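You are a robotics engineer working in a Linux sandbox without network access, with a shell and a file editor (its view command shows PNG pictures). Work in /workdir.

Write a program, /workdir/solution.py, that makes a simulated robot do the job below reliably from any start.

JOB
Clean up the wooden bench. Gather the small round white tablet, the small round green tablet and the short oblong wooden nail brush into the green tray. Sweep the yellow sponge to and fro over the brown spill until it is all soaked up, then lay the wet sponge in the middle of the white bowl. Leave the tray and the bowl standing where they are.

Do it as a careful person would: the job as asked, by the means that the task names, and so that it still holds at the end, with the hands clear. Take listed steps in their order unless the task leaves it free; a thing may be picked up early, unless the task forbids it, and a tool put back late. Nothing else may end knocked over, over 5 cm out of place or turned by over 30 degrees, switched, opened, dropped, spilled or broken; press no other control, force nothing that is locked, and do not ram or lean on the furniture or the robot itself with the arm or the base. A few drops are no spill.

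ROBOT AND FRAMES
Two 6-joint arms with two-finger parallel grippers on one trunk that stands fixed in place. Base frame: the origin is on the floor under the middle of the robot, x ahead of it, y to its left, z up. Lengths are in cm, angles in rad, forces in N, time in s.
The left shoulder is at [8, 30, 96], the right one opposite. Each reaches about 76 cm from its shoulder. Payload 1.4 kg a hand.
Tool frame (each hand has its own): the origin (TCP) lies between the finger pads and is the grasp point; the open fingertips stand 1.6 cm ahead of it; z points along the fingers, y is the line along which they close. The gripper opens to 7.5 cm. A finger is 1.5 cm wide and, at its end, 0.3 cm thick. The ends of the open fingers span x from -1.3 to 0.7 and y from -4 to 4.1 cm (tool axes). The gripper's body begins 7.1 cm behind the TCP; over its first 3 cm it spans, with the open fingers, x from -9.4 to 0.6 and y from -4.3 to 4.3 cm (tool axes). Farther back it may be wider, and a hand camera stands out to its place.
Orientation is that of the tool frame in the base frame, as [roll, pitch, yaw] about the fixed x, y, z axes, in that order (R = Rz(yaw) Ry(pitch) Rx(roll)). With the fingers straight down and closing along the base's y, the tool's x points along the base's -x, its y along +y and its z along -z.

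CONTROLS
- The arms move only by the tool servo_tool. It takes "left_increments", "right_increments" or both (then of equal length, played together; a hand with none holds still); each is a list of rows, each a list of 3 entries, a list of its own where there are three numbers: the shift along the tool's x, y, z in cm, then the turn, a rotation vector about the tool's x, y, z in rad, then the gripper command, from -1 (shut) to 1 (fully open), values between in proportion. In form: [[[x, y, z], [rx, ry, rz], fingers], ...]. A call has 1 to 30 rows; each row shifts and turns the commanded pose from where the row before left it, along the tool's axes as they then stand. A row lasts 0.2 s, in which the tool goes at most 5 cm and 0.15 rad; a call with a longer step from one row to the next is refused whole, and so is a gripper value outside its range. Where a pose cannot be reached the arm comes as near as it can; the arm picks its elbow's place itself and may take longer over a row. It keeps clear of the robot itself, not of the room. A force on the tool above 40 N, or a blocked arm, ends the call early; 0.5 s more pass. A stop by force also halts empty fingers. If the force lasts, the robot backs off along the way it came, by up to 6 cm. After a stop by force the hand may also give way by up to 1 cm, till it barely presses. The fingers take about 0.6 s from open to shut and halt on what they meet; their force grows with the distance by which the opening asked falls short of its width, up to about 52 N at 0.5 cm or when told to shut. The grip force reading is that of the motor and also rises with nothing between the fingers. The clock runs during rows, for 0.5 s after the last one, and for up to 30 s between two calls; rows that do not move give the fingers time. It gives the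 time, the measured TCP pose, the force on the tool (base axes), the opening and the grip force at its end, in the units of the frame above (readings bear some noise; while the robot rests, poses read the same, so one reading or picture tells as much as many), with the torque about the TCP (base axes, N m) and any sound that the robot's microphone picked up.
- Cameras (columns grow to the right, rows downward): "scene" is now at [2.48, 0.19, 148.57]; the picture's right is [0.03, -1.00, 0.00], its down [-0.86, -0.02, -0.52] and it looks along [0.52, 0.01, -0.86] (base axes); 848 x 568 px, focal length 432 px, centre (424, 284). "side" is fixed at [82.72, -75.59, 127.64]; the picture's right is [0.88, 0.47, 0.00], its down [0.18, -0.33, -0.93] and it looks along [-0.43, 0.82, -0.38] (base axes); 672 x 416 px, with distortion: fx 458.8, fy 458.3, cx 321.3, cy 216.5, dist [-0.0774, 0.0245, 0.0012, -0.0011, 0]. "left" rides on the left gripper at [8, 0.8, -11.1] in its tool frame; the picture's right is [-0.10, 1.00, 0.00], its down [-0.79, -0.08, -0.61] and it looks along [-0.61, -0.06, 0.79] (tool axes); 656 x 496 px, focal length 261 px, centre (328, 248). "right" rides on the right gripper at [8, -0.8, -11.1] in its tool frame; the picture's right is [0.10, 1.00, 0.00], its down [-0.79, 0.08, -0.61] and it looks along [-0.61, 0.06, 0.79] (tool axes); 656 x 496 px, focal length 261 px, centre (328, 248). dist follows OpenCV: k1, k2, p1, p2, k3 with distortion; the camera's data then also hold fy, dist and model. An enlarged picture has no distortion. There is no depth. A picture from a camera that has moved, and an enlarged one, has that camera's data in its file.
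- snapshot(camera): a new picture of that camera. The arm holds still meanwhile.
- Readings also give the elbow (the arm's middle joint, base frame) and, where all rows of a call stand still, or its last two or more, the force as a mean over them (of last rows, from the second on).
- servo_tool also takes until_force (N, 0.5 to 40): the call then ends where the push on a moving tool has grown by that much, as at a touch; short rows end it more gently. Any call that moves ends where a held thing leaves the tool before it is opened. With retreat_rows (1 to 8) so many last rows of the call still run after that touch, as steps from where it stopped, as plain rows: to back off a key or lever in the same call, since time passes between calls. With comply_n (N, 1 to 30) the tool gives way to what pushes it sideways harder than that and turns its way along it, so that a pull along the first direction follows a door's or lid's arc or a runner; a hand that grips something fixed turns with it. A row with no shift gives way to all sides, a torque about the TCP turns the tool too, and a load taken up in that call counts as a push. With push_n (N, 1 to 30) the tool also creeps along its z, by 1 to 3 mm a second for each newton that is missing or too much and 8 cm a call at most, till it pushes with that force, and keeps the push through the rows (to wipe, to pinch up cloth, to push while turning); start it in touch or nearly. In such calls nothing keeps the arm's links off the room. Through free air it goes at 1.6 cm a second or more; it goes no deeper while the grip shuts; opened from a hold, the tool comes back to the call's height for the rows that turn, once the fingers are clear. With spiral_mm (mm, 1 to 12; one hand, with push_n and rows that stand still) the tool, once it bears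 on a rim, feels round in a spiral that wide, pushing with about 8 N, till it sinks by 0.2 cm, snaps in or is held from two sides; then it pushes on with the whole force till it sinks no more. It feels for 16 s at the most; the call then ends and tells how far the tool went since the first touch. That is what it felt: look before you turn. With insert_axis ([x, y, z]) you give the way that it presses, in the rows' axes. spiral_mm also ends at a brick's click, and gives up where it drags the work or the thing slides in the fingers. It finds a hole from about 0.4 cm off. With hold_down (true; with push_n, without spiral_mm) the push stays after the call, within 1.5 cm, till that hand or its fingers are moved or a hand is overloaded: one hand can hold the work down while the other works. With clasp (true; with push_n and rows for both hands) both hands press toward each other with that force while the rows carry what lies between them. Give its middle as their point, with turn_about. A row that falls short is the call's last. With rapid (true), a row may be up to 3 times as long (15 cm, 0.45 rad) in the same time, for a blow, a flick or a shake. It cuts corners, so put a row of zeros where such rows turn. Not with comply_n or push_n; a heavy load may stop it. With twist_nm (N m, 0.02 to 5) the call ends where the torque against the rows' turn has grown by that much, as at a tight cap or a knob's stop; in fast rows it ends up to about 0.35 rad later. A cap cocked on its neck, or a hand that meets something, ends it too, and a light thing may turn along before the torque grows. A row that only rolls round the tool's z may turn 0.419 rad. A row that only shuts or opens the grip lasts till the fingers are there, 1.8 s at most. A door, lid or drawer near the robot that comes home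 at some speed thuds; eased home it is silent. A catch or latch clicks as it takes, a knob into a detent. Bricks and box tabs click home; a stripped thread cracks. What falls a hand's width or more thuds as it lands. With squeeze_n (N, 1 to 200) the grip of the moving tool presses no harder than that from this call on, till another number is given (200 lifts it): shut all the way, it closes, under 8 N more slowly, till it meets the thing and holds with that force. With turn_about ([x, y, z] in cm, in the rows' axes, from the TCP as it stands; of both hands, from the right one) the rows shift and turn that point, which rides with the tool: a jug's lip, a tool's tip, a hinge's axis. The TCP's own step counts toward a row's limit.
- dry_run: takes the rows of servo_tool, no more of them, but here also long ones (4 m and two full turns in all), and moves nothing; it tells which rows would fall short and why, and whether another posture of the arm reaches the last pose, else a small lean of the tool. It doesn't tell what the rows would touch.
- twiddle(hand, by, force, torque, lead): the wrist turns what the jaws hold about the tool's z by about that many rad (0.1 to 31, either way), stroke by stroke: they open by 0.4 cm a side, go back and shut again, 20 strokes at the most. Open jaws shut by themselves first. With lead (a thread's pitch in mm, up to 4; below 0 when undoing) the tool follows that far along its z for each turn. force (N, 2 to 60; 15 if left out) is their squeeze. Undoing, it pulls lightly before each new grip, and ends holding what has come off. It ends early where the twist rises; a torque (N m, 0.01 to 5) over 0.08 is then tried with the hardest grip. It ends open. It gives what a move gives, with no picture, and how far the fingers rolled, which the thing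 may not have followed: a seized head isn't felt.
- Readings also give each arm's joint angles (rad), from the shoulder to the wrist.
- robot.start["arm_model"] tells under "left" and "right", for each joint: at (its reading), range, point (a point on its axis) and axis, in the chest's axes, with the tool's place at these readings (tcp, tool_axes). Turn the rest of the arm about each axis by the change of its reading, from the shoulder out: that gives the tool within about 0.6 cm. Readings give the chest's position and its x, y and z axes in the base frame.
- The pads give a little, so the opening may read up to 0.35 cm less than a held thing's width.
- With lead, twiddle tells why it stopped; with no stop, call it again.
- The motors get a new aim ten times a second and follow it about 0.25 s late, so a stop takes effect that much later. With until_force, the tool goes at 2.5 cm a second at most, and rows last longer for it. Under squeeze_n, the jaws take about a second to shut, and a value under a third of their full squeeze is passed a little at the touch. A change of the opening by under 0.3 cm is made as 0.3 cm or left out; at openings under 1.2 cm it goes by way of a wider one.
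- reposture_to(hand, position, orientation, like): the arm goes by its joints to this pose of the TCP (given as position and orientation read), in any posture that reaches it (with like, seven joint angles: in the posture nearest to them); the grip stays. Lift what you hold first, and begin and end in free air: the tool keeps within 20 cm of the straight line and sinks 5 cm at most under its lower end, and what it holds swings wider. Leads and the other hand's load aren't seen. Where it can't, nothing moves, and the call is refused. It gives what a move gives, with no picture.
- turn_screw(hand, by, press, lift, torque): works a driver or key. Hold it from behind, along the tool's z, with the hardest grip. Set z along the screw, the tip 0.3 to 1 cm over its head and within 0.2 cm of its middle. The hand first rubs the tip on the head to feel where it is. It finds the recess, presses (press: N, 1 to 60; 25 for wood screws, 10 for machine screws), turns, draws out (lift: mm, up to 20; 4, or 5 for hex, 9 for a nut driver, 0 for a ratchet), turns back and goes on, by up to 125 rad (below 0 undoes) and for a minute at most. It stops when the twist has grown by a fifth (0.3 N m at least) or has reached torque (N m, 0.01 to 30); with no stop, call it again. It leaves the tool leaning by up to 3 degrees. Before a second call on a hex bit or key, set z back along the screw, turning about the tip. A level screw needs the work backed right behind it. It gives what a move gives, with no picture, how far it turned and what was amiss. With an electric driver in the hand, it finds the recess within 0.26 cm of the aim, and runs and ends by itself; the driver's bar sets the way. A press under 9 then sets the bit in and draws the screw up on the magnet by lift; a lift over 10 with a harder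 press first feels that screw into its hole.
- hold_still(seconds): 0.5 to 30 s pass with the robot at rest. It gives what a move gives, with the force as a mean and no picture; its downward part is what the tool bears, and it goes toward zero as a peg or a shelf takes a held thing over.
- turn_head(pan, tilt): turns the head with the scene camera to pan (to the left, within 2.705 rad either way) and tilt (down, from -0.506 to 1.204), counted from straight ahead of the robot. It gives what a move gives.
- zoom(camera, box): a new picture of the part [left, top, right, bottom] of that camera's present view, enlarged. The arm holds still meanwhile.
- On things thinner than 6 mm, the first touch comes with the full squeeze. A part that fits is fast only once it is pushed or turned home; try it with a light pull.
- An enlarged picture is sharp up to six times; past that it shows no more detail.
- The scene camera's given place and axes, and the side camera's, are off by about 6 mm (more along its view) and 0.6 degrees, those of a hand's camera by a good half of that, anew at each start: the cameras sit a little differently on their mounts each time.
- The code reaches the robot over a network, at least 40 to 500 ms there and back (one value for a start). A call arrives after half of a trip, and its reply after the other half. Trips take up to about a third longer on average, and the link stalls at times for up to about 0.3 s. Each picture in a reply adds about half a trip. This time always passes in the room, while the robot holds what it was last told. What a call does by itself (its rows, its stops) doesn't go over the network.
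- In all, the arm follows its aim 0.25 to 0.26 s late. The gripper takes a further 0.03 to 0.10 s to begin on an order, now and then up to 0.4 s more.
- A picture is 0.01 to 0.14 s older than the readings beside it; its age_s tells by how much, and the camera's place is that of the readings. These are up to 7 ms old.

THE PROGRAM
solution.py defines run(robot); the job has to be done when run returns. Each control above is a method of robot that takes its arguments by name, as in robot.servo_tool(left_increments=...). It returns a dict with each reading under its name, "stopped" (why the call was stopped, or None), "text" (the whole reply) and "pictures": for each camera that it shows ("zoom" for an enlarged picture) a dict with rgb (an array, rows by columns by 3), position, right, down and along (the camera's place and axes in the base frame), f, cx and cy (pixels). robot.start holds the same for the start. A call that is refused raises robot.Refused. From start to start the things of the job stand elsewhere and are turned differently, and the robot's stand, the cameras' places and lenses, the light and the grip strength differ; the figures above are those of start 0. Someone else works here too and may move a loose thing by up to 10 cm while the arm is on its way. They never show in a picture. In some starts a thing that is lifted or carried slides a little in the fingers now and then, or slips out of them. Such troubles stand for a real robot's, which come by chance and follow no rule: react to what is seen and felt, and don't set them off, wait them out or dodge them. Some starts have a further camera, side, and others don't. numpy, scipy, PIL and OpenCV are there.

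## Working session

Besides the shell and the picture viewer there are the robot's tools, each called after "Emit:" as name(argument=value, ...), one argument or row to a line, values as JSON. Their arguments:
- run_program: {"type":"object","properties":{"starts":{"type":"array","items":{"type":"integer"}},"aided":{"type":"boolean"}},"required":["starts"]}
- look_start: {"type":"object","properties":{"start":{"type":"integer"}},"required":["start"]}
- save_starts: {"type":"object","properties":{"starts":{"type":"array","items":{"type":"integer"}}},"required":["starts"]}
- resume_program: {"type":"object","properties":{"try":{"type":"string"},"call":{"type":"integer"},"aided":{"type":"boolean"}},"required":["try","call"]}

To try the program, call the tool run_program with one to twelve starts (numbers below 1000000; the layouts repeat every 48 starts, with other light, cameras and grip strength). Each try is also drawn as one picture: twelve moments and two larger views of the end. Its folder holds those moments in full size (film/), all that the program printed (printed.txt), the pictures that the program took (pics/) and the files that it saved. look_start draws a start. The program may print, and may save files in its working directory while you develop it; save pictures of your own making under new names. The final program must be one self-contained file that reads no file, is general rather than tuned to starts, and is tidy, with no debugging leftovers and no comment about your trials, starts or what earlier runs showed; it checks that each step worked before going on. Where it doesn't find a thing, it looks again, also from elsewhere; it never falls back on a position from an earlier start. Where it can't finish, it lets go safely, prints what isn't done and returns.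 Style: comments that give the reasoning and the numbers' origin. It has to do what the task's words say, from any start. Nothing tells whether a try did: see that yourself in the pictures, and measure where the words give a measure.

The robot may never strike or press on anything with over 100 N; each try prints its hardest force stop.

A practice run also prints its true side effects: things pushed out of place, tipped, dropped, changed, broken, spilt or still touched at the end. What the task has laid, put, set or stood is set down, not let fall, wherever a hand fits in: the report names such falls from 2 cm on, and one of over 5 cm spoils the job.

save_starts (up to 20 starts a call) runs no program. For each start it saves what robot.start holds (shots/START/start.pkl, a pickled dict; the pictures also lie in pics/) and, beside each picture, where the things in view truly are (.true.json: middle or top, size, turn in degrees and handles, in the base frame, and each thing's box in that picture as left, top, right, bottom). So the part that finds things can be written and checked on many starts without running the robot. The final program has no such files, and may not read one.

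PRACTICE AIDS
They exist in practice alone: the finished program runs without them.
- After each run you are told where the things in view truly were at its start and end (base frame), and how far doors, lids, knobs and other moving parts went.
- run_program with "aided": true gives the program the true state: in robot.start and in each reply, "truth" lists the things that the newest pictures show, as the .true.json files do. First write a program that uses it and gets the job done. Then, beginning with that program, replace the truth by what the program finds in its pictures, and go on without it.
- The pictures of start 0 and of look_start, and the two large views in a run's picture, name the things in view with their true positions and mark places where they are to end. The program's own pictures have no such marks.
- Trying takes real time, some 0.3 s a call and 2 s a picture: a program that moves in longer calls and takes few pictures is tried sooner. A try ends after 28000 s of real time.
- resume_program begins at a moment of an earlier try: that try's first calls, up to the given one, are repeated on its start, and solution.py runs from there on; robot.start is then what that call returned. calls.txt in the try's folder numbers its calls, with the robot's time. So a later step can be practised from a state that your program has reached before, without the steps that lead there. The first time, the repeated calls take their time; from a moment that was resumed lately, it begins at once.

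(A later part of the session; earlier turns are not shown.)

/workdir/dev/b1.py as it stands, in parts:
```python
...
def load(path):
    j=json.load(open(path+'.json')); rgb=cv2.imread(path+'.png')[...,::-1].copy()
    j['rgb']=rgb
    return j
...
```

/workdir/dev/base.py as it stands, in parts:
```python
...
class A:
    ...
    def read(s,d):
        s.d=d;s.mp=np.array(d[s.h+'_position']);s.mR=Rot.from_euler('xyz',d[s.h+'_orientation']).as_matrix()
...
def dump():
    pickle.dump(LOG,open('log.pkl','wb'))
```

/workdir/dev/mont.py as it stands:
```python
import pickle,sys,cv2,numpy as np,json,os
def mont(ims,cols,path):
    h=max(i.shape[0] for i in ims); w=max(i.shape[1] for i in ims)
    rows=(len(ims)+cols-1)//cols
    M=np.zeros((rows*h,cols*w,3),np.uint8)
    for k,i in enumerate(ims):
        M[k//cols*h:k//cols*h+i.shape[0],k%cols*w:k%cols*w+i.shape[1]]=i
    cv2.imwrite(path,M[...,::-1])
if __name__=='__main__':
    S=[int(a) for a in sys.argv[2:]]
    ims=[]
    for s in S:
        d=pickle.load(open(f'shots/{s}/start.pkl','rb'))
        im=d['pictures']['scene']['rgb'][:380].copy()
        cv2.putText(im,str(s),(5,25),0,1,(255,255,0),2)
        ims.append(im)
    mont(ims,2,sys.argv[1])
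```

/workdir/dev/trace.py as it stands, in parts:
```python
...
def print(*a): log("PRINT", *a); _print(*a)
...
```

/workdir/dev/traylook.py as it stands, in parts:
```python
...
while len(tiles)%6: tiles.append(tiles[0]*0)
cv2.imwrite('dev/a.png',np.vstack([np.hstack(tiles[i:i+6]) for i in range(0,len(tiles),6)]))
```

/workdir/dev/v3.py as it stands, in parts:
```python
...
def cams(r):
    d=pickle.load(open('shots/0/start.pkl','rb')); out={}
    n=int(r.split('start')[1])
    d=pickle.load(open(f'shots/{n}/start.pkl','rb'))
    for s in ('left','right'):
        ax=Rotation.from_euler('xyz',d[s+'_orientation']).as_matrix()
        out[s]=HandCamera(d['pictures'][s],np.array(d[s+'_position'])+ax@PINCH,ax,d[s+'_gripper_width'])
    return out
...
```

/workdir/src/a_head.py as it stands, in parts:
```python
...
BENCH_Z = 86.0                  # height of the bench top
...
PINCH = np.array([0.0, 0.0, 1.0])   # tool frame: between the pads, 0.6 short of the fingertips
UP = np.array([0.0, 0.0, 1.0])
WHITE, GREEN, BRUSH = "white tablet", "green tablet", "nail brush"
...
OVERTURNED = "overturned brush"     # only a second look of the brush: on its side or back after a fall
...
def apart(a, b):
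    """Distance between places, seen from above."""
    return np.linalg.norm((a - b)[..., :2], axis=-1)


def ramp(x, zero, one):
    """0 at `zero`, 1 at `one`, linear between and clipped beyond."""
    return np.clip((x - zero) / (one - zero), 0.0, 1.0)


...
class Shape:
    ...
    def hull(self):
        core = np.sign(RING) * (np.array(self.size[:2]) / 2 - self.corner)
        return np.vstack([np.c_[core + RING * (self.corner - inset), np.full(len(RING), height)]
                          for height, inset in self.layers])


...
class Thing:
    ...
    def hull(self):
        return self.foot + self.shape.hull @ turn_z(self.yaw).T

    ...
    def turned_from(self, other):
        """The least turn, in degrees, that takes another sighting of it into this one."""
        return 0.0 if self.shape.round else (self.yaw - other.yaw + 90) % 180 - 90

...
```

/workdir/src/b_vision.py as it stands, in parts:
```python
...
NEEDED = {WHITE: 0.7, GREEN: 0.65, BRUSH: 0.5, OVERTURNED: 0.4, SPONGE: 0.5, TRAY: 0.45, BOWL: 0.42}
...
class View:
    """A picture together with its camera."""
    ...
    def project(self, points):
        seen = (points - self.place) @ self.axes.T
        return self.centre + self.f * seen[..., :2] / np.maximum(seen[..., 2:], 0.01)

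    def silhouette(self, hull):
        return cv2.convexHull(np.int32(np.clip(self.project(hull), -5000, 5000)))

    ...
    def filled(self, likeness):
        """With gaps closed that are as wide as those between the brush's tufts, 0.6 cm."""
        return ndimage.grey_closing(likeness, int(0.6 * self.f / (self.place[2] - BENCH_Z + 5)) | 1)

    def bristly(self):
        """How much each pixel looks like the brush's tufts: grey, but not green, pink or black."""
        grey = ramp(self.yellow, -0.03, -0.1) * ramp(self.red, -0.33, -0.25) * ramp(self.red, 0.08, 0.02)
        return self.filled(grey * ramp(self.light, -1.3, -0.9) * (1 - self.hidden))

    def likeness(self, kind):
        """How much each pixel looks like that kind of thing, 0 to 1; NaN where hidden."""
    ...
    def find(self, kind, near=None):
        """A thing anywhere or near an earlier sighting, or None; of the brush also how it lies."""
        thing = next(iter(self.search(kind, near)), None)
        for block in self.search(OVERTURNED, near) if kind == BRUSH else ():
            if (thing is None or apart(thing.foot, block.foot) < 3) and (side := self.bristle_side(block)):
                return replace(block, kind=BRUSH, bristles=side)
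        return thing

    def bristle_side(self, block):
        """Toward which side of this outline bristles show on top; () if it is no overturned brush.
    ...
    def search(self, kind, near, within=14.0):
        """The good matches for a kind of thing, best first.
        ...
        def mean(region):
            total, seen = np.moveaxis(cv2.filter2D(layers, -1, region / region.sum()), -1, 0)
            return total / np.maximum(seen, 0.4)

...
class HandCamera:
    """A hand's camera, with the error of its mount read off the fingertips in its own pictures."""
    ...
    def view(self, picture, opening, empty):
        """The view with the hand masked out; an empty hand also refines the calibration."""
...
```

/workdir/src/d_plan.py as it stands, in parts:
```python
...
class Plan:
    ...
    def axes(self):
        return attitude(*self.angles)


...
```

```bash
cd /workdir && cat > dev/replay.py <<'E'
import sys,json,glob,cv2,numpy as np; sys.path.insert(0,'.'); sys.path.insert(0,'dev')
exec(''.join(open('src/%s.py'%n).read() for n in ('a_head','b_vision','c_arm','d_plan')))
from mont import mont
np.set_printoptions(precision=2,suppress=True,linewidth=200)
def pic(path):
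    d=json.load(open(path[:-4]+'.json')); d['rgb']=cv2.imread(path)[...,::-1].copy(); return d
def handcam(run,side):
    p=pic(run+'/pics/000_%s.png'%side)
    # the camera's nominal mount, from the task's text
    s=1 if side=='left' else -1
    import pickle
    d=pickle.load(open('shots/0/start.pkl','rb'))
    ax=Rotation.from_euler('xyz',d[side+'_orientation']).as_matrix(); pt=np.array(d[side+'_position'])+ax@PINCH
    v0=View(d['pictures'][side]); off,turn=(v0.place-pt)@ax,v0.axes@ax
    v=View(p); axes=v.axes.T@turn; point=v.place-axes@off
    return HandCamera(p,point,axes,7.49)
def f(x): return None if x is None else "%s%s yaw %.0f m %.2f"%(x.kind[:5],x.foot,x.yaw,x.match)+(" BR %s"%np.array(x.bristles) if x.bristles else "")
def draw(v,rgb,t,c):
    cv2.polylines(rgb,[v.silhouette(t.hull())],True,c,1)
E
cat > /tmp/r37.py <<'E'
exec(open('dev/replay.py').read())
r='runs/025_start37'
cam=handcam(r,'left'); print(cam.match,cam.error)
ims=[]
for s,l in (('093','095'),('129','131'),('135','137'),('141','143'),('147','149'),('153','155')):
    h=View(pic(r+'/pics/%s_scene.png'%s)); t=h.find(BRUSH); print(s,'head',f(t))
    p=pic(r+'/pics/%s_left.png'%l); v=cam.view(p,6.0,True); rgb=p['rgb'].copy()
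    print('   find',f(v.find(BRUSH,t)))
    old=dict(NEEDED); NEEDED[BRUSH]=NEEDED[OVERTURNED]=0.0
    a=v.search(BRUSH,t); b=v.search(OVERTURNED,t); NEEDED.update(old)
    print('   upright',[f(x) for x in a[:2]])
    for x in b[:3]: print('   block',f(x),np.array(v.bristle_side(x)))
    draw(v,rgb,b[0],(255,0,0)); draw(v,rgb,t,(0,0,255))
    c=v.project(t.foot[None]+1.7*UP)[0].astype(int); sl=np.s_[max(c[1]-110,0):c[1]+110,max(c[0]-80,0):c[0]+80]
    g=lambda m: np.uint8(np.dstack([np.nan_to_num(m,nan=.3)*255]*3))
    ims.append(np.hstack([rgb[sl],g(v.likeness(BRUSH))[sl],g(v.bristly())[sl],g(v.likeness(OVERTURNED))[sl]]))
ims=[cv2.resize(i,None,fx=1.4,fy=1.4) for i in ims]
mont(ims,2,'dev/a.png')
E
python /tmp/r37.py
```

```text
0.6790455712212456 [-0.05  0.11  0.16]
093 head nail [49.28  6.04 86.  ] yaw 28 m 0.81 BR [ 0.46 -0.89 -0.  ]
   find nail [49.67  6.45 86.55] yaw 24 m 0.56 BR [-0.41  0.91  0.  ]
   upright ['nail [49.8   6.43 85.22] yaw 23 m 0.65', 'nail [48.99  7.57 85.61] yaw 47 m 0.32']
   block overt[49.67  6.45 86.55] yaw 24 m 0.56 [-0.41  0.91  0.  ]
   block overt[49.68  6.45 86.55] yaw 24 m 0.56 [-0.41  0.91  0.  ]
   block overt[37.67 15.07 86.13] yaw 88 m 0.39 []
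129 head nail [43.76 14.92 86.  ] yaw 42 m 0.79 BR [-0.67  0.74  0.  ]
   find None
   upright ['nail [45.01 14.11 85.77] yaw 36 m 0.45', 'nail [44.71 14.28 85.44] yaw 48 m 0.39']
   block overt[36.4  11.37 86.14] yaw 28 m 0.34 []
   block overt[37.66  8.93 86.05] yaw 87 m 0.27 []
   block overt[44.25 15.26 86.29] yaw 27 m 0.26 [-0.46  0.89  0.  ]
135 head nail [43.77 14.91 86.  ] yaw 42 m 0.77 BR [-0.67  0.74  0.  ]
   find None
   upright ['nail [44.51 14.   85.73] yaw 35 m 0.49', 'nail [44.18 14.56 85.56] yaw 24 m 0.40']
   block overt[43.44 15.23 86.07] yaw 36 m 0.39 [-0.58  0.81  0.  ]
   block overt[43.43 15.22 86.09] yaw 36 m 0.39 [-0.58  0.81  0.  ]
   block overt[37.32 25.9  86.09] yaw 87 m 0.29 []
141 head nail [43.69 14.87 86.  ] yaw 42 m 0.75 BR [-0.68  0.74  0.  ]
   find None
   upright ['nail [45.17 14.12 86.05] yaw 36 m 0.44', 'nail [44.13 14.96 85.56] yaw 29 m 0.31']
   block overt[36.52 11.55 86.16] yaw 28 m 0.35 []
   block overt[43.07 26.16 86.22] yaw 114 m 0.30 []
   block overt[41.9  13.82 86.26] yaw 18 m 0.26 [-0.31  0.95  0.  ]
147 head nail [43.7  14.88 86.  ] yaw 43 m 0.77 BR [-0.68  0.74  0.  ]
   find None
   upright ['nail [44.61 14.53 85.21] yaw 46 m 0.40', 'nail [44.62 14.53 85.26] yaw 46 m 0.38']
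   block overt[34.93 10.12 86.15] yaw 27 m 0.43 []
   block overt[37.61  8.39 86.05] yaw 88 m 0.35 []
   block overt[44.36 15.08 85.99] yaw 32 m 0.34 [-0.52  0.85  0.  ]
153 head nail [43.76 14.93 86.  ] yaw 42 m 0.77 BR [-0.67  0.74  0.  ]
   find nail [43.59 15.5  86.08] yaw 37 m 0.44 BR [-0.6  0.8  0. ]
   upright ['nail [44.25 14.03 85.88] yaw 35 m 0.51', 'nail [44.24 14.01 85.9 ] yaw 35 m 0.50']
   block overt[43.59 15.5  86.08] yaw 37 m 0.44 [-0.6  0.8  0. ]
   block overt[43.59 15.5  86.09] yaw 37 m 0.44 [-0.6  0.8  0. ]
   block overt[45.92 14.21 85.96] yaw 89 m 0.26 []
```

View /workdir/dev/a.png

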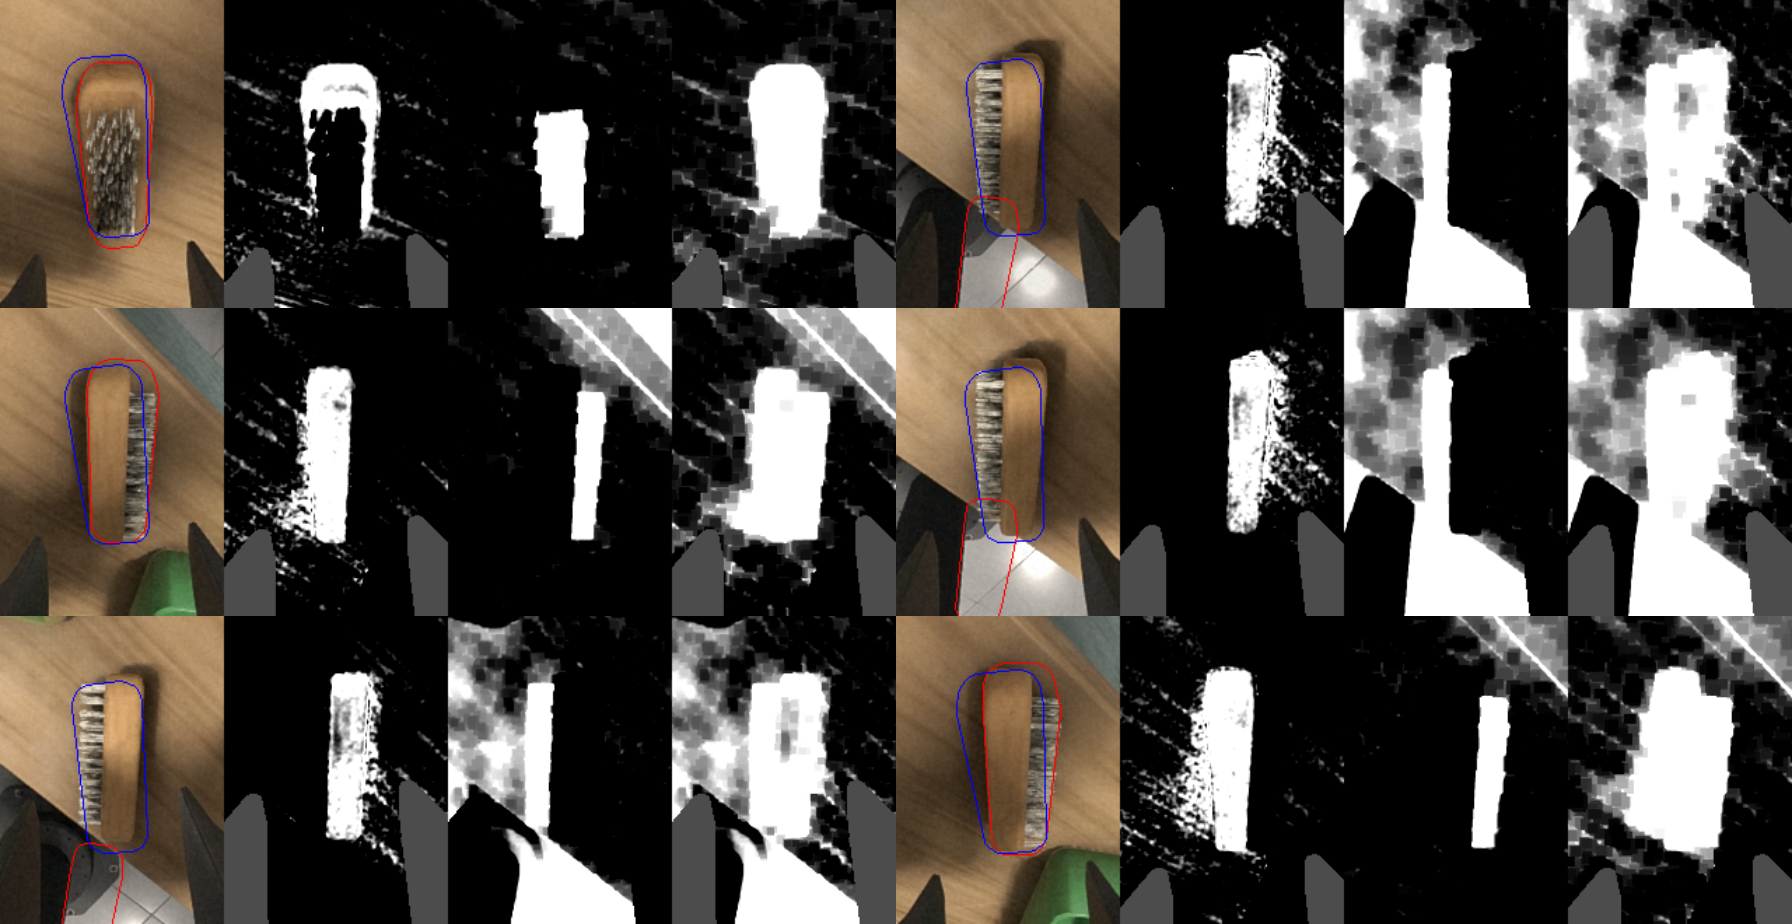

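```bash
cd /workdir && for f in b3 b4 b5; do echo "--- $f"; cat dev/$f.py; done; ls -la dev/*.pkl; grep -c "hand -> nail.*BRISTLES" runs/*/log.txt | grep -v ":0" | tr '\n' ' '
```

```text
--- b3
import sys; sys.path.insert(0,'dev')
from b1 import *
np.set_printoptions(precision=2,suppress=True,linewidth=200)
def show(items,zoom=7):
  ims=[]
  for n,c,yaw in items:
    hand='left' in n or 'right' in n; r=zoom if hand else 8
    p=load('runs/'+n); v=View(p,hand); c=np.array([*c,88.]); u=v.project(c); R=int(r*v.f/((c-v.place)@v.axes[2]))
    M=np.array([[115/R,0,115-u[0]*115/R],[0,115/R,115-u[1]*115/R]])
    crop=lambda a: cv2.warpAffine(a,M,(230,230),flags=cv2.INTER_NEAREST)
    g=lambda a,lo,hi: np.dstack([np.uint8(255*ramp(np.nan_to_num(a),lo,hi))]*3)
    near=Thing(BRUSH,c-2*UP,yaw) if hand else None
    t=v.find(BRUSH,near); old=NEEDED[OVERTURNED]; NEEDED[OVERTURNED]=0.1; b=next(iter(v.search(OVERTURNED,near)),None); NEEDED[OVERTURNED]=old
    im=crop(p['rgb']); prof=None
    if b:
        cv2.polylines(im,[np.int32(v.project(v.outline(b.hull())[0])@M[:,:2].T+M[:,2])],True,(255,0,255))
        top=grid(np.linspace(-3,3,13),np.arange(-2,2.1,.4),[3.1]).reshape(13,-1,3)
        prof=np.nan_to_num(sample(v.bristly(),v.project(b.foot+top@turn_z(b.yaw).T))).mean(0).round(1)
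    print(n[-14:],t and (t.foot,np.round(t.bristles,1)),b and (b.foot,round(b.match,2)),prof)
    ims+= [im,crop(g(v.bristly(),0,1)),crop(g(v.likeness(OVERTURNED),0,1))]
  mont(ims,6,'dev/a.png')
if __name__=='__main__':
  d='014_start105/pics/'; e='014_start111/pics/'
  show([(d+n,(45,-19.6),90) for n in ('105_left','111_left','123_right','135_right')]+[(e+n,(53,5.4),129) for n in ('063_left','066_left','076_left','079_left')],9)
--- b4
import os; os.environ['OMP_NUM_THREADS']='1'; os.environ['OPENBLAS_NUM_THREADS']='1'
import sys,glob,pickle; sys.path.insert(0,'dev')
from b1 import *
from multiprocessing import Pool
cv2.setNumThreads(1)
NEEDED[OVERTURNED]=0.3
def one(f):
    hand='left' in f or 'right' in f
    v=View(load(f[:-4]),hand); t=next(iter(v.search(BRUSH,None)),None); out=[]
    br=v.bristly(); wd=v.likeness(BRUSH)
    for b in v.search(OVERTURNED,None):
        top=grid(np.linspace(-3,3,13),[-1.75,-1.45,-1.15,-.85,.85,1.15,1.45,1.75],[3.1]).reshape(13,8,3)
        g=np.nan_to_num(sample(br,v.project(b.foot+top@turn_z(b.yaw).T))).mean(0)
        m=cv2.fillConvexPoly(np.zeros_like(v.hidden),v.silhouette(b.hull()),1)
        wood=np.nansum(wd*m)/max(m.sum(),1)
        out.append((f,b.foot,b.match,g,wood,(apart(t.foot,b.foot) if t else -1),(t.match if t else 0),b.yaw))
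    return out
if __name__=='__main__':
    F=[f for p in sys.argv[2:] for f in sorted(glob.glob(p+'/pics/*.png')) if 'side' not in f and '/000_' not in f]
    with Pool() as P: R=[r for o in P.map(one,F,4) for r in o]
    pickle.dump(R,open(sys.argv[1],'wb')); print(len(F),len(R))
--- b5
import pickle,numpy as np,sys
np.set_printoptions(precision=1,suppress=True,linewidth=200)
R=pickle.load(open(sys.argv[1],'rb')); mt=float(sys.argv[2]); gt=float(sys.argv[3])
for f,foot,m,g,wood,d,tm,yaw in R:
    if m>mt and g[1:7].max()>gt and wood>0.22 and d<3:
        print(f[5:].replace('/pics',''),foot[:2],int(yaw),'m %.2f'%m,g,'wood %.2f d %.1f tm %.2f'%(wood,d,tm))
-rw-r--r-- 1 agent agent  86709 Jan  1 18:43 dev/b4.pkl
-rw-r--r-- 1 agent agent 480666 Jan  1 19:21 dev/neg.pkl
-rw-r--r-- 1 agent agent 187374 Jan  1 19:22 dev/pos.pkl
-rw-r--r-- 1 agent agent 224530 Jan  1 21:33 dev/ref.pkl
runs/013_start0/log.txt:2 runs/014_start101/log.txt:4 runs/014_start111/log.txt:12 runs/014_start114/log.txt:2 runs/014_start98/log.txt:4 runs/015_start101/log.txt:8 runs/015_start102/log.txt:8 runs/015_start103/log.txt:3 runs/015_start105/log.txt:2 runs/015_start99/log.txt:7 runs/016_start102/log.txt:12 runs/016_start104/log.txt:13 runs/016_start106/log.txt:12 runs/016_start107/log.txt:4 runs/016_start108/log.txt:12 runs/017_start102/log.txt:2 runs/017_start106/log.txt:3 runs/017_start108/log.txt:10 runs/017_start109/log.txt:1 runs/017_start110/log.txt:2 runs/018_start106/log.txt:2 runs/018_start108/log.txt:4 runs/018_start109/log.txt:4 runs/018_start112/log.txt:2 runs/018_start113/log.txt:1 runs/018_start115/log.txt:5 
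```

```bash
cd /workdir && nproc && cat > dev/ds.py <<'E'
# dataset: hand pictures that follow a head picture, with the head's sighting of the brush
import os; os.environ['OMP_NUM_THREADS']='1'; os.environ['OPENBLAS_NUM_THREADS']='1'
exec(open('dev/replay.py').read())
import pickle
from multiprocessing import Pool
cv2.setNumThreads(1)
def one(r):
    out=[]; head=None; cams={}; n=0
    for p in sorted(glob.glob(r+'/pics/*.png')):
        k=p.split('_')[-1][:-4]
        if '/000_' in p or k in('side','zoom'): continue
        if k=='scene':
            head=View(pic(p)).find(BRUSH); n=0
            out.append((p,'scene',None if head is None else (head.foot,head.yaw,head.match,head.bristles),None)); continue
        n+=1
        if head is None or n>1: continue
        d=pic(p)
        if k not in cams: cams[k]=handcam(r,k)
        cam=cams[k]; v=View(d); axes=v.axes.T@cam.turn; point=v.place-axes@cam.offset
        if apart(point,head.foot)>9: continue
        cam.view(d,6.0,True)
        out.append((p,k,(head.foot,head.yaw,head.match,head.bristles),(cam.offset,cam.turn,cam.error)))
    return out
if __name__=='__main__':
    R=[r for pat in ('012*','013*','014*','015*','016*','017*','018*','019*','022*','025*') for r in sorted(glob.glob('runs/'+pat)) if os.path.exists(r+'/pics/000_left.png')]
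    with Pool() as P: D=[x for o in P.map(one,R,1) for x in o]
    pickle.dump(D,open('dev/ds.pkl','wb'))
    print(len(R),'runs; scene',sum(d[1]=='scene' for d in D),'overturned',sum(d[1]=='scene' and bool(d[2] and d[2][3]) for d in D),'hand',sum(d[1]!='scene' for d in D),'overturned',sum(d[1]!='scene' and bool(d[2][3]) for d in D))
E
time python dev/ds.py
```

```text
2
69 runs; scene 703 overturned 186 hand 223 overturned 80
real	4m54.616s
user	9m17.830s
sys	0m6.757s
```

```bash
cd /workdir && cat > dev/ev.py <<'E'
import os; os.environ['OMP_NUM_THREADS']='1'; os.environ['OPENBLAS_NUM_THREADS']='1'
exec(open('dev/replay.py').read())
import pickle
from multiprocessing import Pool
cv2.setNumThreads(1)
D=pickle.load(open('dev/ds.pkl','rb'))
def hview(d):
    cam=HandCamera.__new__(HandCamera); cam.offset,cam.turn,cam.error=d[3]; p=pic(d[0])
    return cam.view(p,6.0,False),p['rgb'],Thing(BRUSH,*d[2])
POS=[d for d in D if d[1]!='scene' and d[2][3]]; NEG=[d for d in D if d[1]!='scene' and not d[2][3]]
g3=lambda m: np.uint8(np.dstack([np.nan_to_num(m,nan=.3).clip(0,1)*255]*3))
def cropper(v,t,R=120,S=150):
    c=v.project(t.foot[None]+1.7*UP)[0]; M=np.array([[S/2/R*1.0,0,S/3-c[0]*S/2/R],[0,S/2/R,S/2-c[1]*S/2/R]])
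    return lambda a: cv2.warpAffine(a,M,(2*S//3,S),flags=cv2.INTER_AREA)
E
cat > /tmp/e1.py <<'E'
exec(open('dev/ev.py').read())
ims=[]
for i,d in enumerate(POS):
    v,rgb,t=hview(d); cr=cropper(v,t,100,210)
    im=cr(rgb); cv2.putText(im,str(i),(2,14),0,.5,(255,255,0),2); ims.append(im)
mont(ims,14,'dev/a.png')
E
python /tmp/e1.py
```

```text
(no output)
```

View /workdir/dev/a.png

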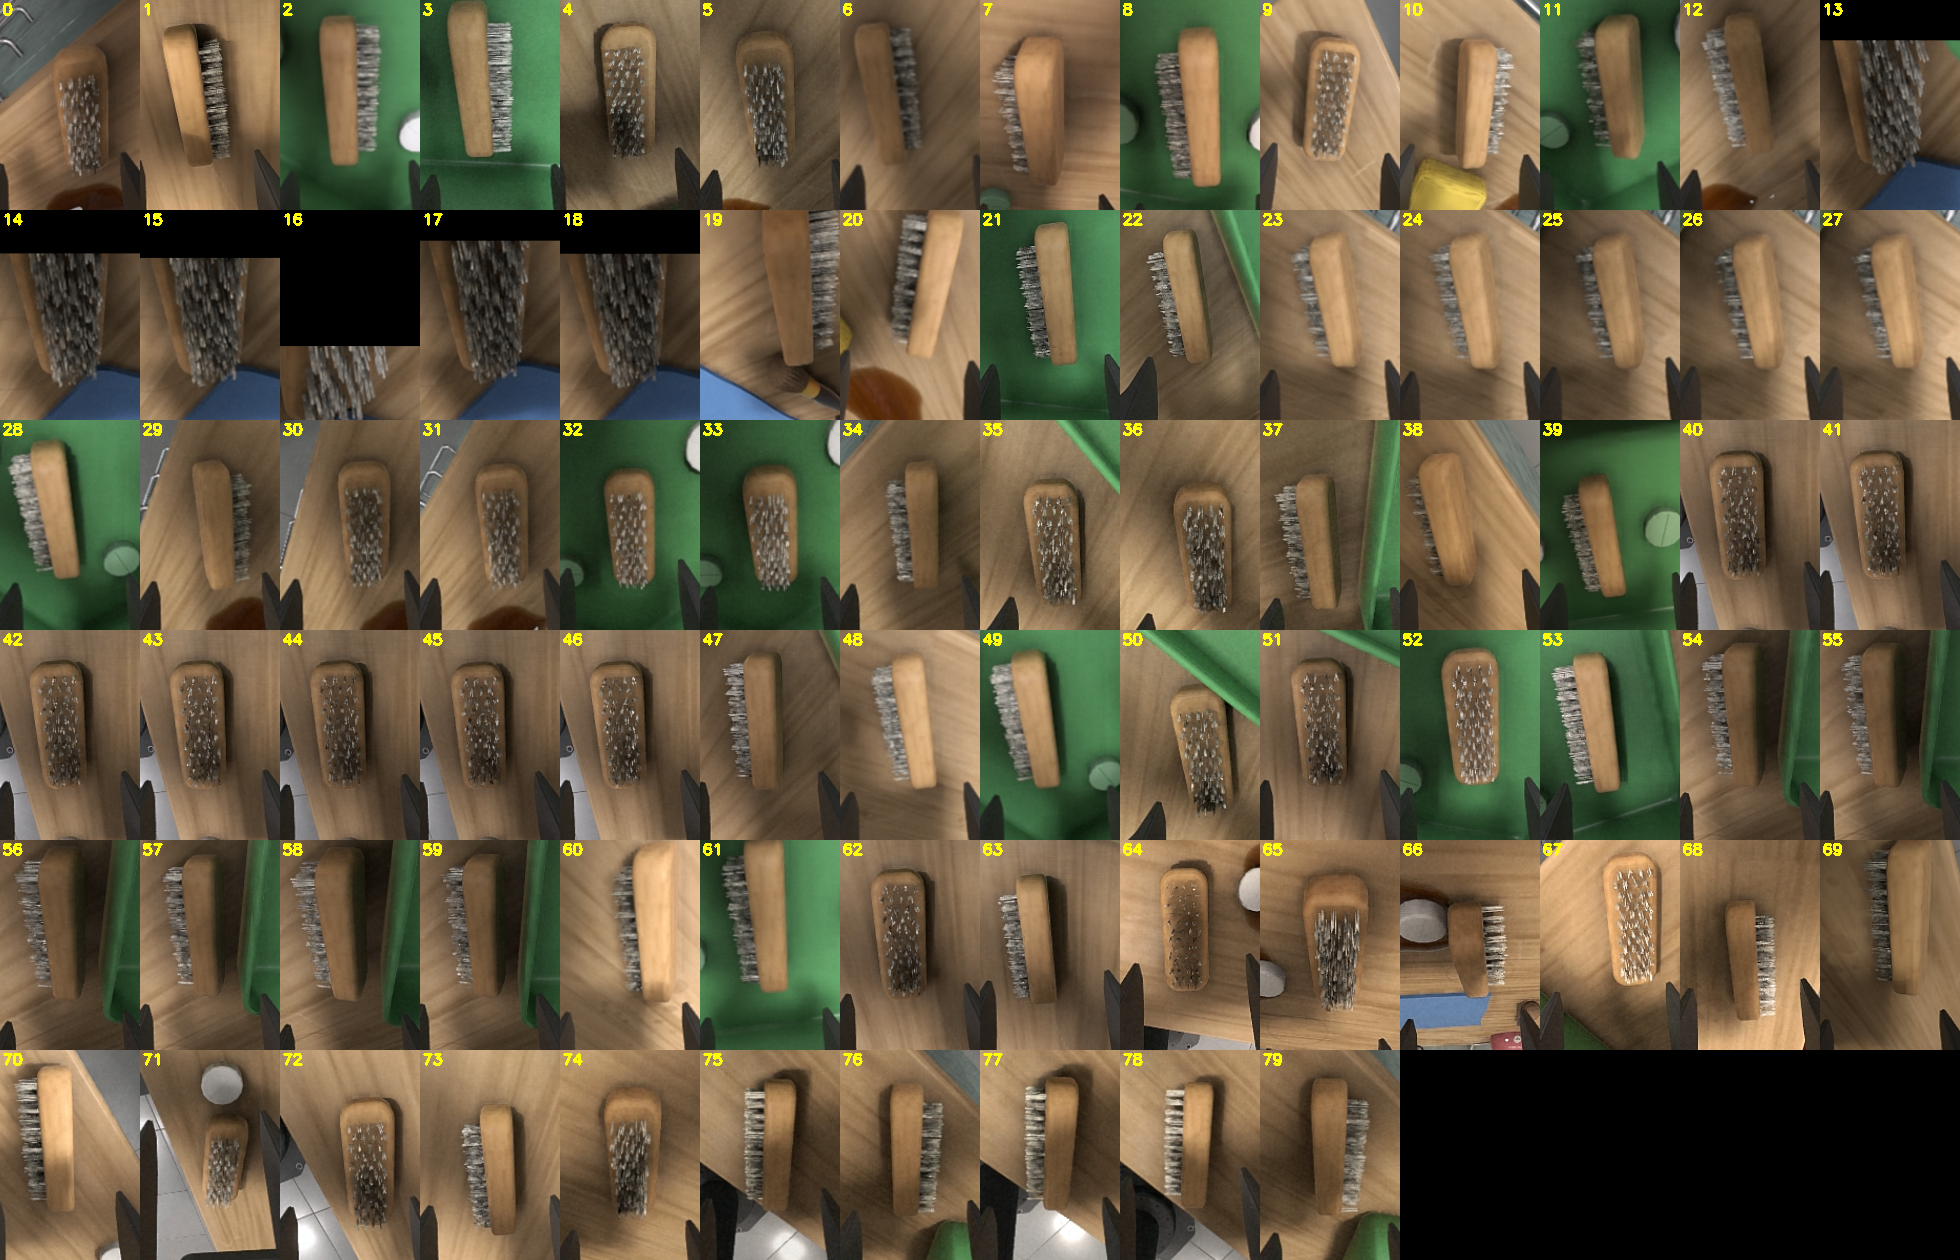

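```bash
cd /workdir && cat > /tmp/e2.py <<'E'
exec(open('dev/ev.py').read())
ims=[]
for i in (0,1,4,6,9,12,23,29,38,40,47,54,60,62,64,67,70,71,75,76,78,79,2,52):
    v,rgb,t=hview(POS[i]); cr=cropper(v,t,100,180)
    k=int(0.6*v.f/(v.place[2]-BENCH_Z+5))|1
    rough=ndimage.grey_closing(v.light,k)-ndimage.grey_opening(v.light,k)
    im=cr(rgb); cv2.putText(im,str(i),(2,14),0,.5,(255,255,0),2)
    ims.append(np.hstack([im,cr(g3(rough/0.6)),cr(g3(v.bristly())),cr(g3(v.likeness(BRUSH)))]))
mont(ims,4,'dev/a.png')
E
python /tmp/e2.py
```

```text
(no output)
```

View /workdir/dev/a.png

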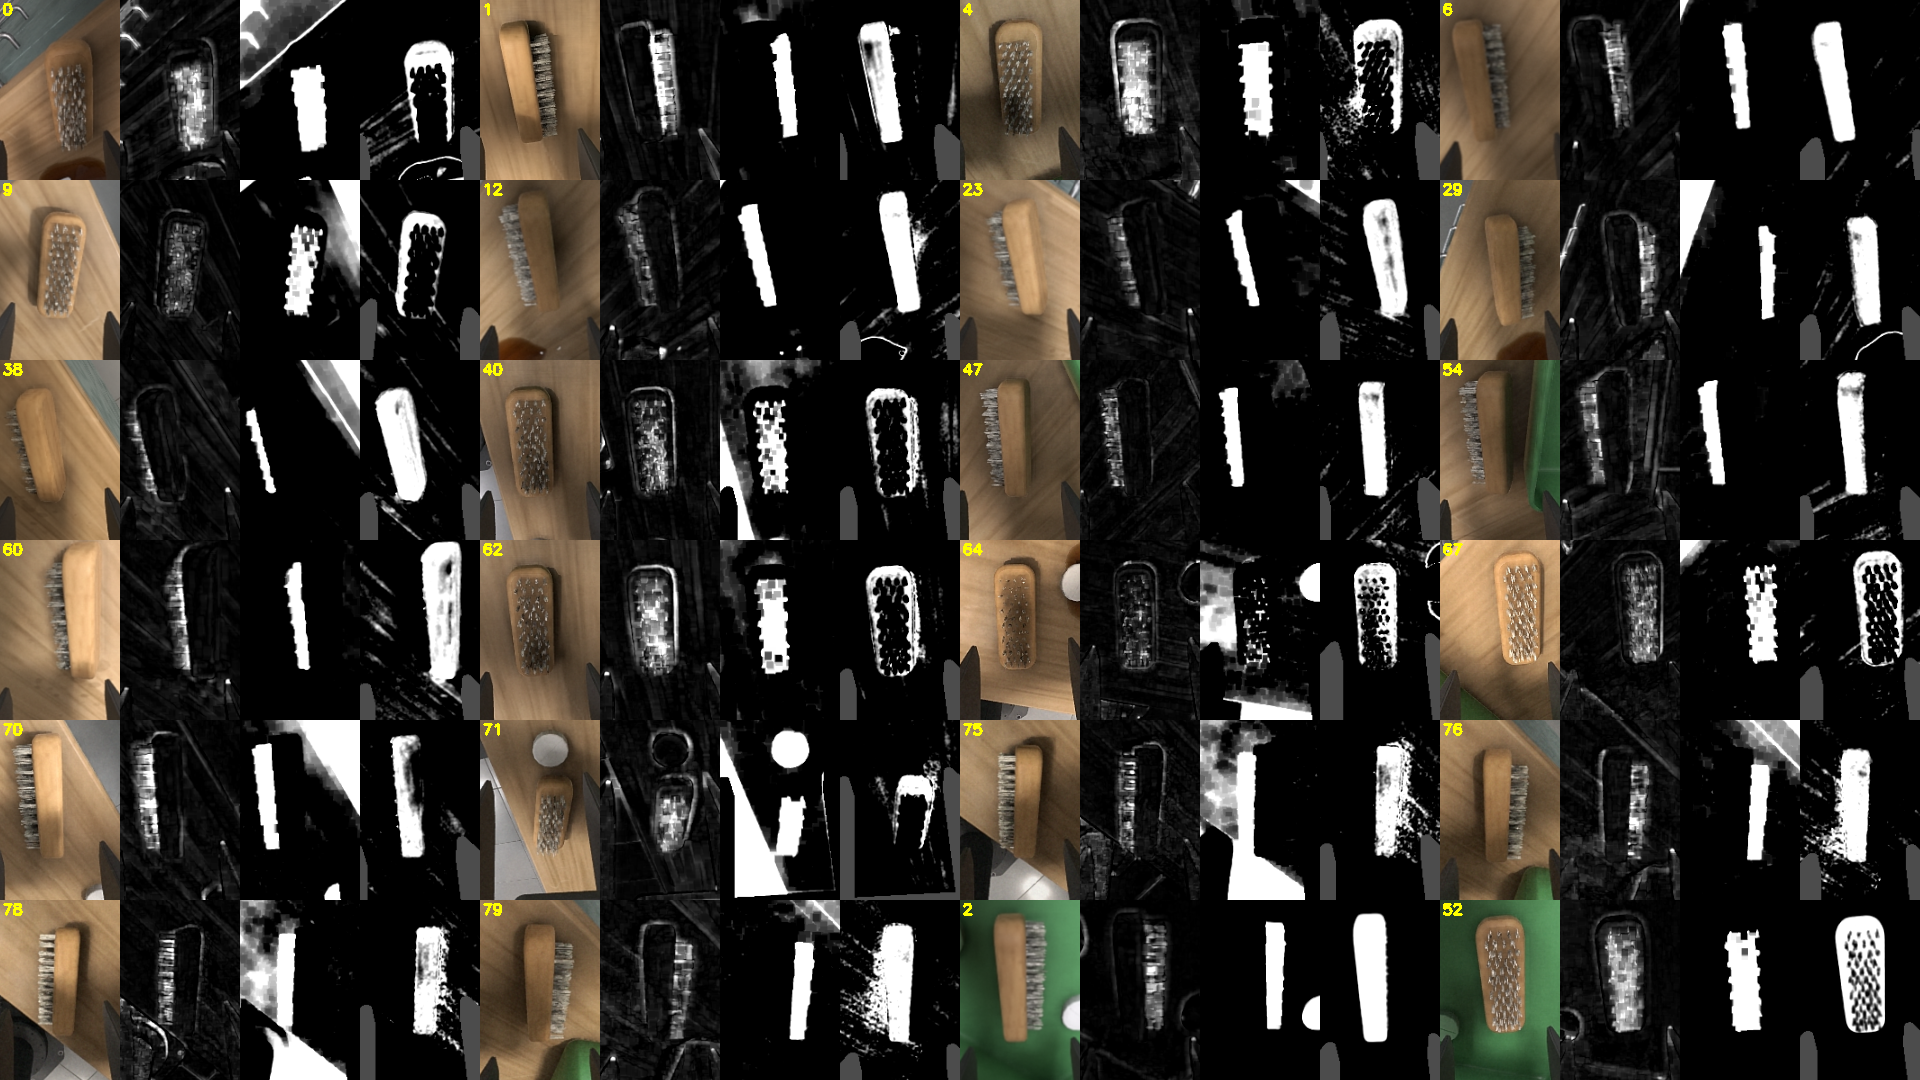

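```bash
cd /workdir && cat > /tmp/e3.py <<'E'
exec(open('dev/ev.py').read())
NEEDED[OVERTURNED]=0.0
base=View.likeness
def K(v,cm): return int(cm*v.f/(v.place[2]-BENCH_Z+5))|1
def grey(v,a,b): return ramp(v.yellow,a,b)*ramp(v.red,-0.33,-0.25)*ramp(v.red,0.08,0.02)*ramp(v.light,-1.3,-0.9)*(1-v.hidden)
def rough(v):
    k=K(v,.6); return ndimage.grey_closing(v.light,k)-ndimage.grey_opening(v.light,k)
def wood(v): return np.nan_to_num(base(v,BRUSH))
def sm(v,m,cm): return cv2.GaussianBlur(np.float32(m),(0,0),cm*v.f/(v.place[2]-BENCH_Z+5))
VAR={
 'old':lambda v: v.filled(np.fmax(base(v,BRUSH),v.bristly())),
 'noclose':lambda v: np.fmax(wood(v),v.bristly()),
 'strict':lambda v: v.filled(np.fmax(wood(v),grey(v,-.08,-.16))),
 'strict+med':lambda v: v.filled(np.fmax(ndimage.median_filter(wood(v),K(v,.3)),grey(v,-.08,-.16))),
 'strict+open':lambda v: v.filled(np.fmax(ndimage.grey_opening(wood(v),K(v,.2)),grey(v,-.08,-.16))),
 'rough':lambda v: v.filled(np.fmax(wood(v),grey(v,-.03,-.1)*ramp(rough(v),.05,.12))),
 'rough+med':lambda v: v.filled(np.fmax(ndimage.median_filter(wood(v),K(v,.3)),grey(v,-.03,-.1)*ramp(rough(v),.05,.12))),
 'rough-nc':lambda v: np.fmax(wood(v),v.filled(grey(v,-.03,-.1)*ramp(rough(v),.05,.12))),
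}
def one(i):
    v,rgb,t=hview(POS[i]); out=[]
    for n,fn in VAR.items():
        m=np.where(v.hidden,np.nan,fn(v))
        v.likeness=lambda kind,m=m: m if kind==OVERTURNED else base(v,kind)
        b=[x for x in v.search(OVERTURNED,t,within=5) if apart(x.foot,t.foot)<4 and abs(x.turned_from(t))<20]
        out.append((b[0].match,*b[0].foot,b[0].turned_from(t)) if b else (0,)+(np.nan,)*4)
    return out
I=[i for i in range(80) if i not in (13,14,15,16,17,18,19,41,43,44,45,46,66)]
with Pool() as P: R=np.array(P.map(one,I,2))
med=np.nanmedian(R[...,1:],1,keepdims=True)
for j,n in enumerate(VAR):
    m=R[:,j,0]; d=np.linalg.norm((R[...,1:]-med)[:,j,:2],axis=1)
    print(n.ljust(12),'mean %.2f'%m.mean(),'lowest',np.sort(m)[:8],[I[k] for k in np.argsort(m)[:5]],'dev max',np.sort(np.nan_to_num(d))[-3:], 's37',m[-5:])
E
time python /tmp/e3.py
```

```text
old          mean 0.63 lowest [0.25 0.26 0.34 0.39 0.42 0.42 0.44 0.44] [77, 75, 78, 76, 40] dev max [0.94 0.94 1.29] s37 [0.26 0.39 0.25 0.34 0.44]
noclose      mean 0.65 lowest [0.34 0.36 0.38 0.44 0.46 0.47 0.5  0.52] [77, 75, 78, 62, 40] dev max [0.58 0.59 1.27] s37 [0.36 0.5  0.34 0.38 0.53]
strict       mean 0.63 lowest [0.36 0.38 0.43 0.43 0.44 0.46 0.46 0.47] [77, 75, 76, 62, 50] dev max [0.29 0.32 0.35] s37 [0.38 0.43 0.36 0.46 0.46]
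strict+med   mean 0.63 lowest [0.36 0.39 0.44 0.46 0.47 0.47 0.47 0.47] [77, 75, 50, 40, 63] dev max [0.16 0.19 0.21] s37 [0.39 0.47 0.36 0.47 0.47]
strict+open  mean 0.63 lowest [0.38 0.38 0.42 0.46 0.47 0.47 0.48 0.49] [75, 77, 62, 78, 63] dev max [0.27 0.29 0.47] s37 [0.38 0.49 0.38 0.46 0.5 ]
rough        mean 0.64 lowest [0.39 0.41 0.43 0.44 0.44 0.44 0.45 0.47] [77, 75, 76, 78, 63] dev max [0.32 0.35 0.35] s37 [0.41 0.43 0.39 0.44 0.45]
rough+med    mean 0.64 lowest [0.39 0.42 0.44 0.45 0.45 0.45 0.46 0.47] [77, 75, 40, 63, 76] dev max [0.19 0.19 0.28] s37 [0.42 0.45 0.39 0.47 0.46]
rough-nc     mean 0.66 lowest [0.44 0.46 0.48 0.48 0.49 0.5  0.51 0.52] [40, 77, 62, 42, 20] dev max [0.38 0.48 0.6 ] s37 [0.51 0.52 0.46 0.52 0.54]
real	0m27.392s
user	0m51.439s
sys	0m0.593s
```

```bash
cd /workdir && python - <<'E'
s=open('/tmp/e3.py').read()
a=s.index('VAR={'); b=s.index('def one')
s=s[:a]+'''VAR={
 'rough-nc':lambda v: np.fmax(wood(v),v.filled(grey(v,-.03,-.1)*ramp(rough(v),.05,.12))),
 'rough2-nc':lambda v: np.fmax(wood(v),v.filled(grey(v,-.03,-.1)*ramp(rough(v),.03,.08))),
 'rough3-nc':lambda v: np.fmax(wood(v),v.filled(grey(v,-.03,-.1)*ramp(rough(v),.07,.14))),
 'r-after':lambda v: np.fmax(wood(v),v.filled(grey(v,-.03,-.1))*ramp(v.filled(rough(v)),.06,.12)),
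 'r-after2':lambda v: np.fmax(wood(v),v.filled(grey(v,-.03,-.1))*ramp(sm(v,rough(v),.2),.05,.1)),
 'strict-nc':lambda v: np.fmax(wood(v),v.filled(grey(v,-.08,-.16))),
 'strict2-nc':lambda v: np.fmax(wood(v),v.filled(grey(v,-.06,-.13))),
 'both-nc':lambda v: np.fmax(wood(v),v.filled(grey(v,-.05,-.12)*ramp(rough(v),.04,.1))),
}
'''+s[b:]
open('/tmp/e4.py','w').write(s)
E
time python /tmp/e4.py
```

```text
rough-nc     mean 0.66 lowest [0.44 0.46 0.48 0.48 0.49 0.5  0.51 0.52] [40, 77, 62, 42, 20] dev max [0.05 0.06 0.07] s37 [0.51 0.52 0.46 0.52 0.54]
rough2-nc    mean 0.66 lowest [0.43 0.44 0.45 0.48 0.49 0.5  0.5  0.51] [77, 62, 40, 42, 75] dev max [0.06 0.08 0.19] s37 [0.49 0.51 0.43 0.51 0.54]
rough3-nc    mean 0.66 lowest [0.45 0.47 0.48 0.48 0.48 0.5  0.5  0.52] [40, 75, 77, 20, 42] dev max [0.12 0.28 0.33] s37 [0.47 0.52 0.48 0.55 0.54]
r-after      mean 0.66 lowest [0.45 0.45 0.47 0.49 0.5  0.5  0.51 0.51] [62, 77, 40, 42, 20] dev max [0.07 0.09 0.23] s37 [0.51 0.51 0.45 0.55 0.53]
r-after2     mean 0.66 lowest [0.46 0.46 0.49 0.49 0.49 0.49 0.51 0.51] [77, 40, 62, 42, 75] dev max [0.06 0.08 0.11] s37 [0.49 0.51 0.46 0.54 0.53]
strict-nc    mean 0.64 lowest [0.46 0.46 0.46 0.46 0.5  0.51 0.52 0.53] [75, 42, 40, 77, 51] dev max [0.28 0.29 0.31] s37 [0.46 0.51 0.46 0.53 0.54]
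strict2-nc   mean 0.66 lowest [0.44 0.45 0.46 0.47 0.49 0.5  0.5  0.52] [75, 77, 40, 42, 62] dev max [0.1  0.13 0.13] s37 [0.44 0.52 0.45 0.5  0.54]
both-nc      mean 0.66 lowest [0.45 0.48 0.48 0.49 0.5  0.51 0.52 0.52] [40, 77, 42, 51, 20] dev max [0.08 0.11 0.33] s37 [0.52 0.52 0.48 0.52 0.54]
real	0m29.495s
user	0m55.479s
sys	0m0.558s
```

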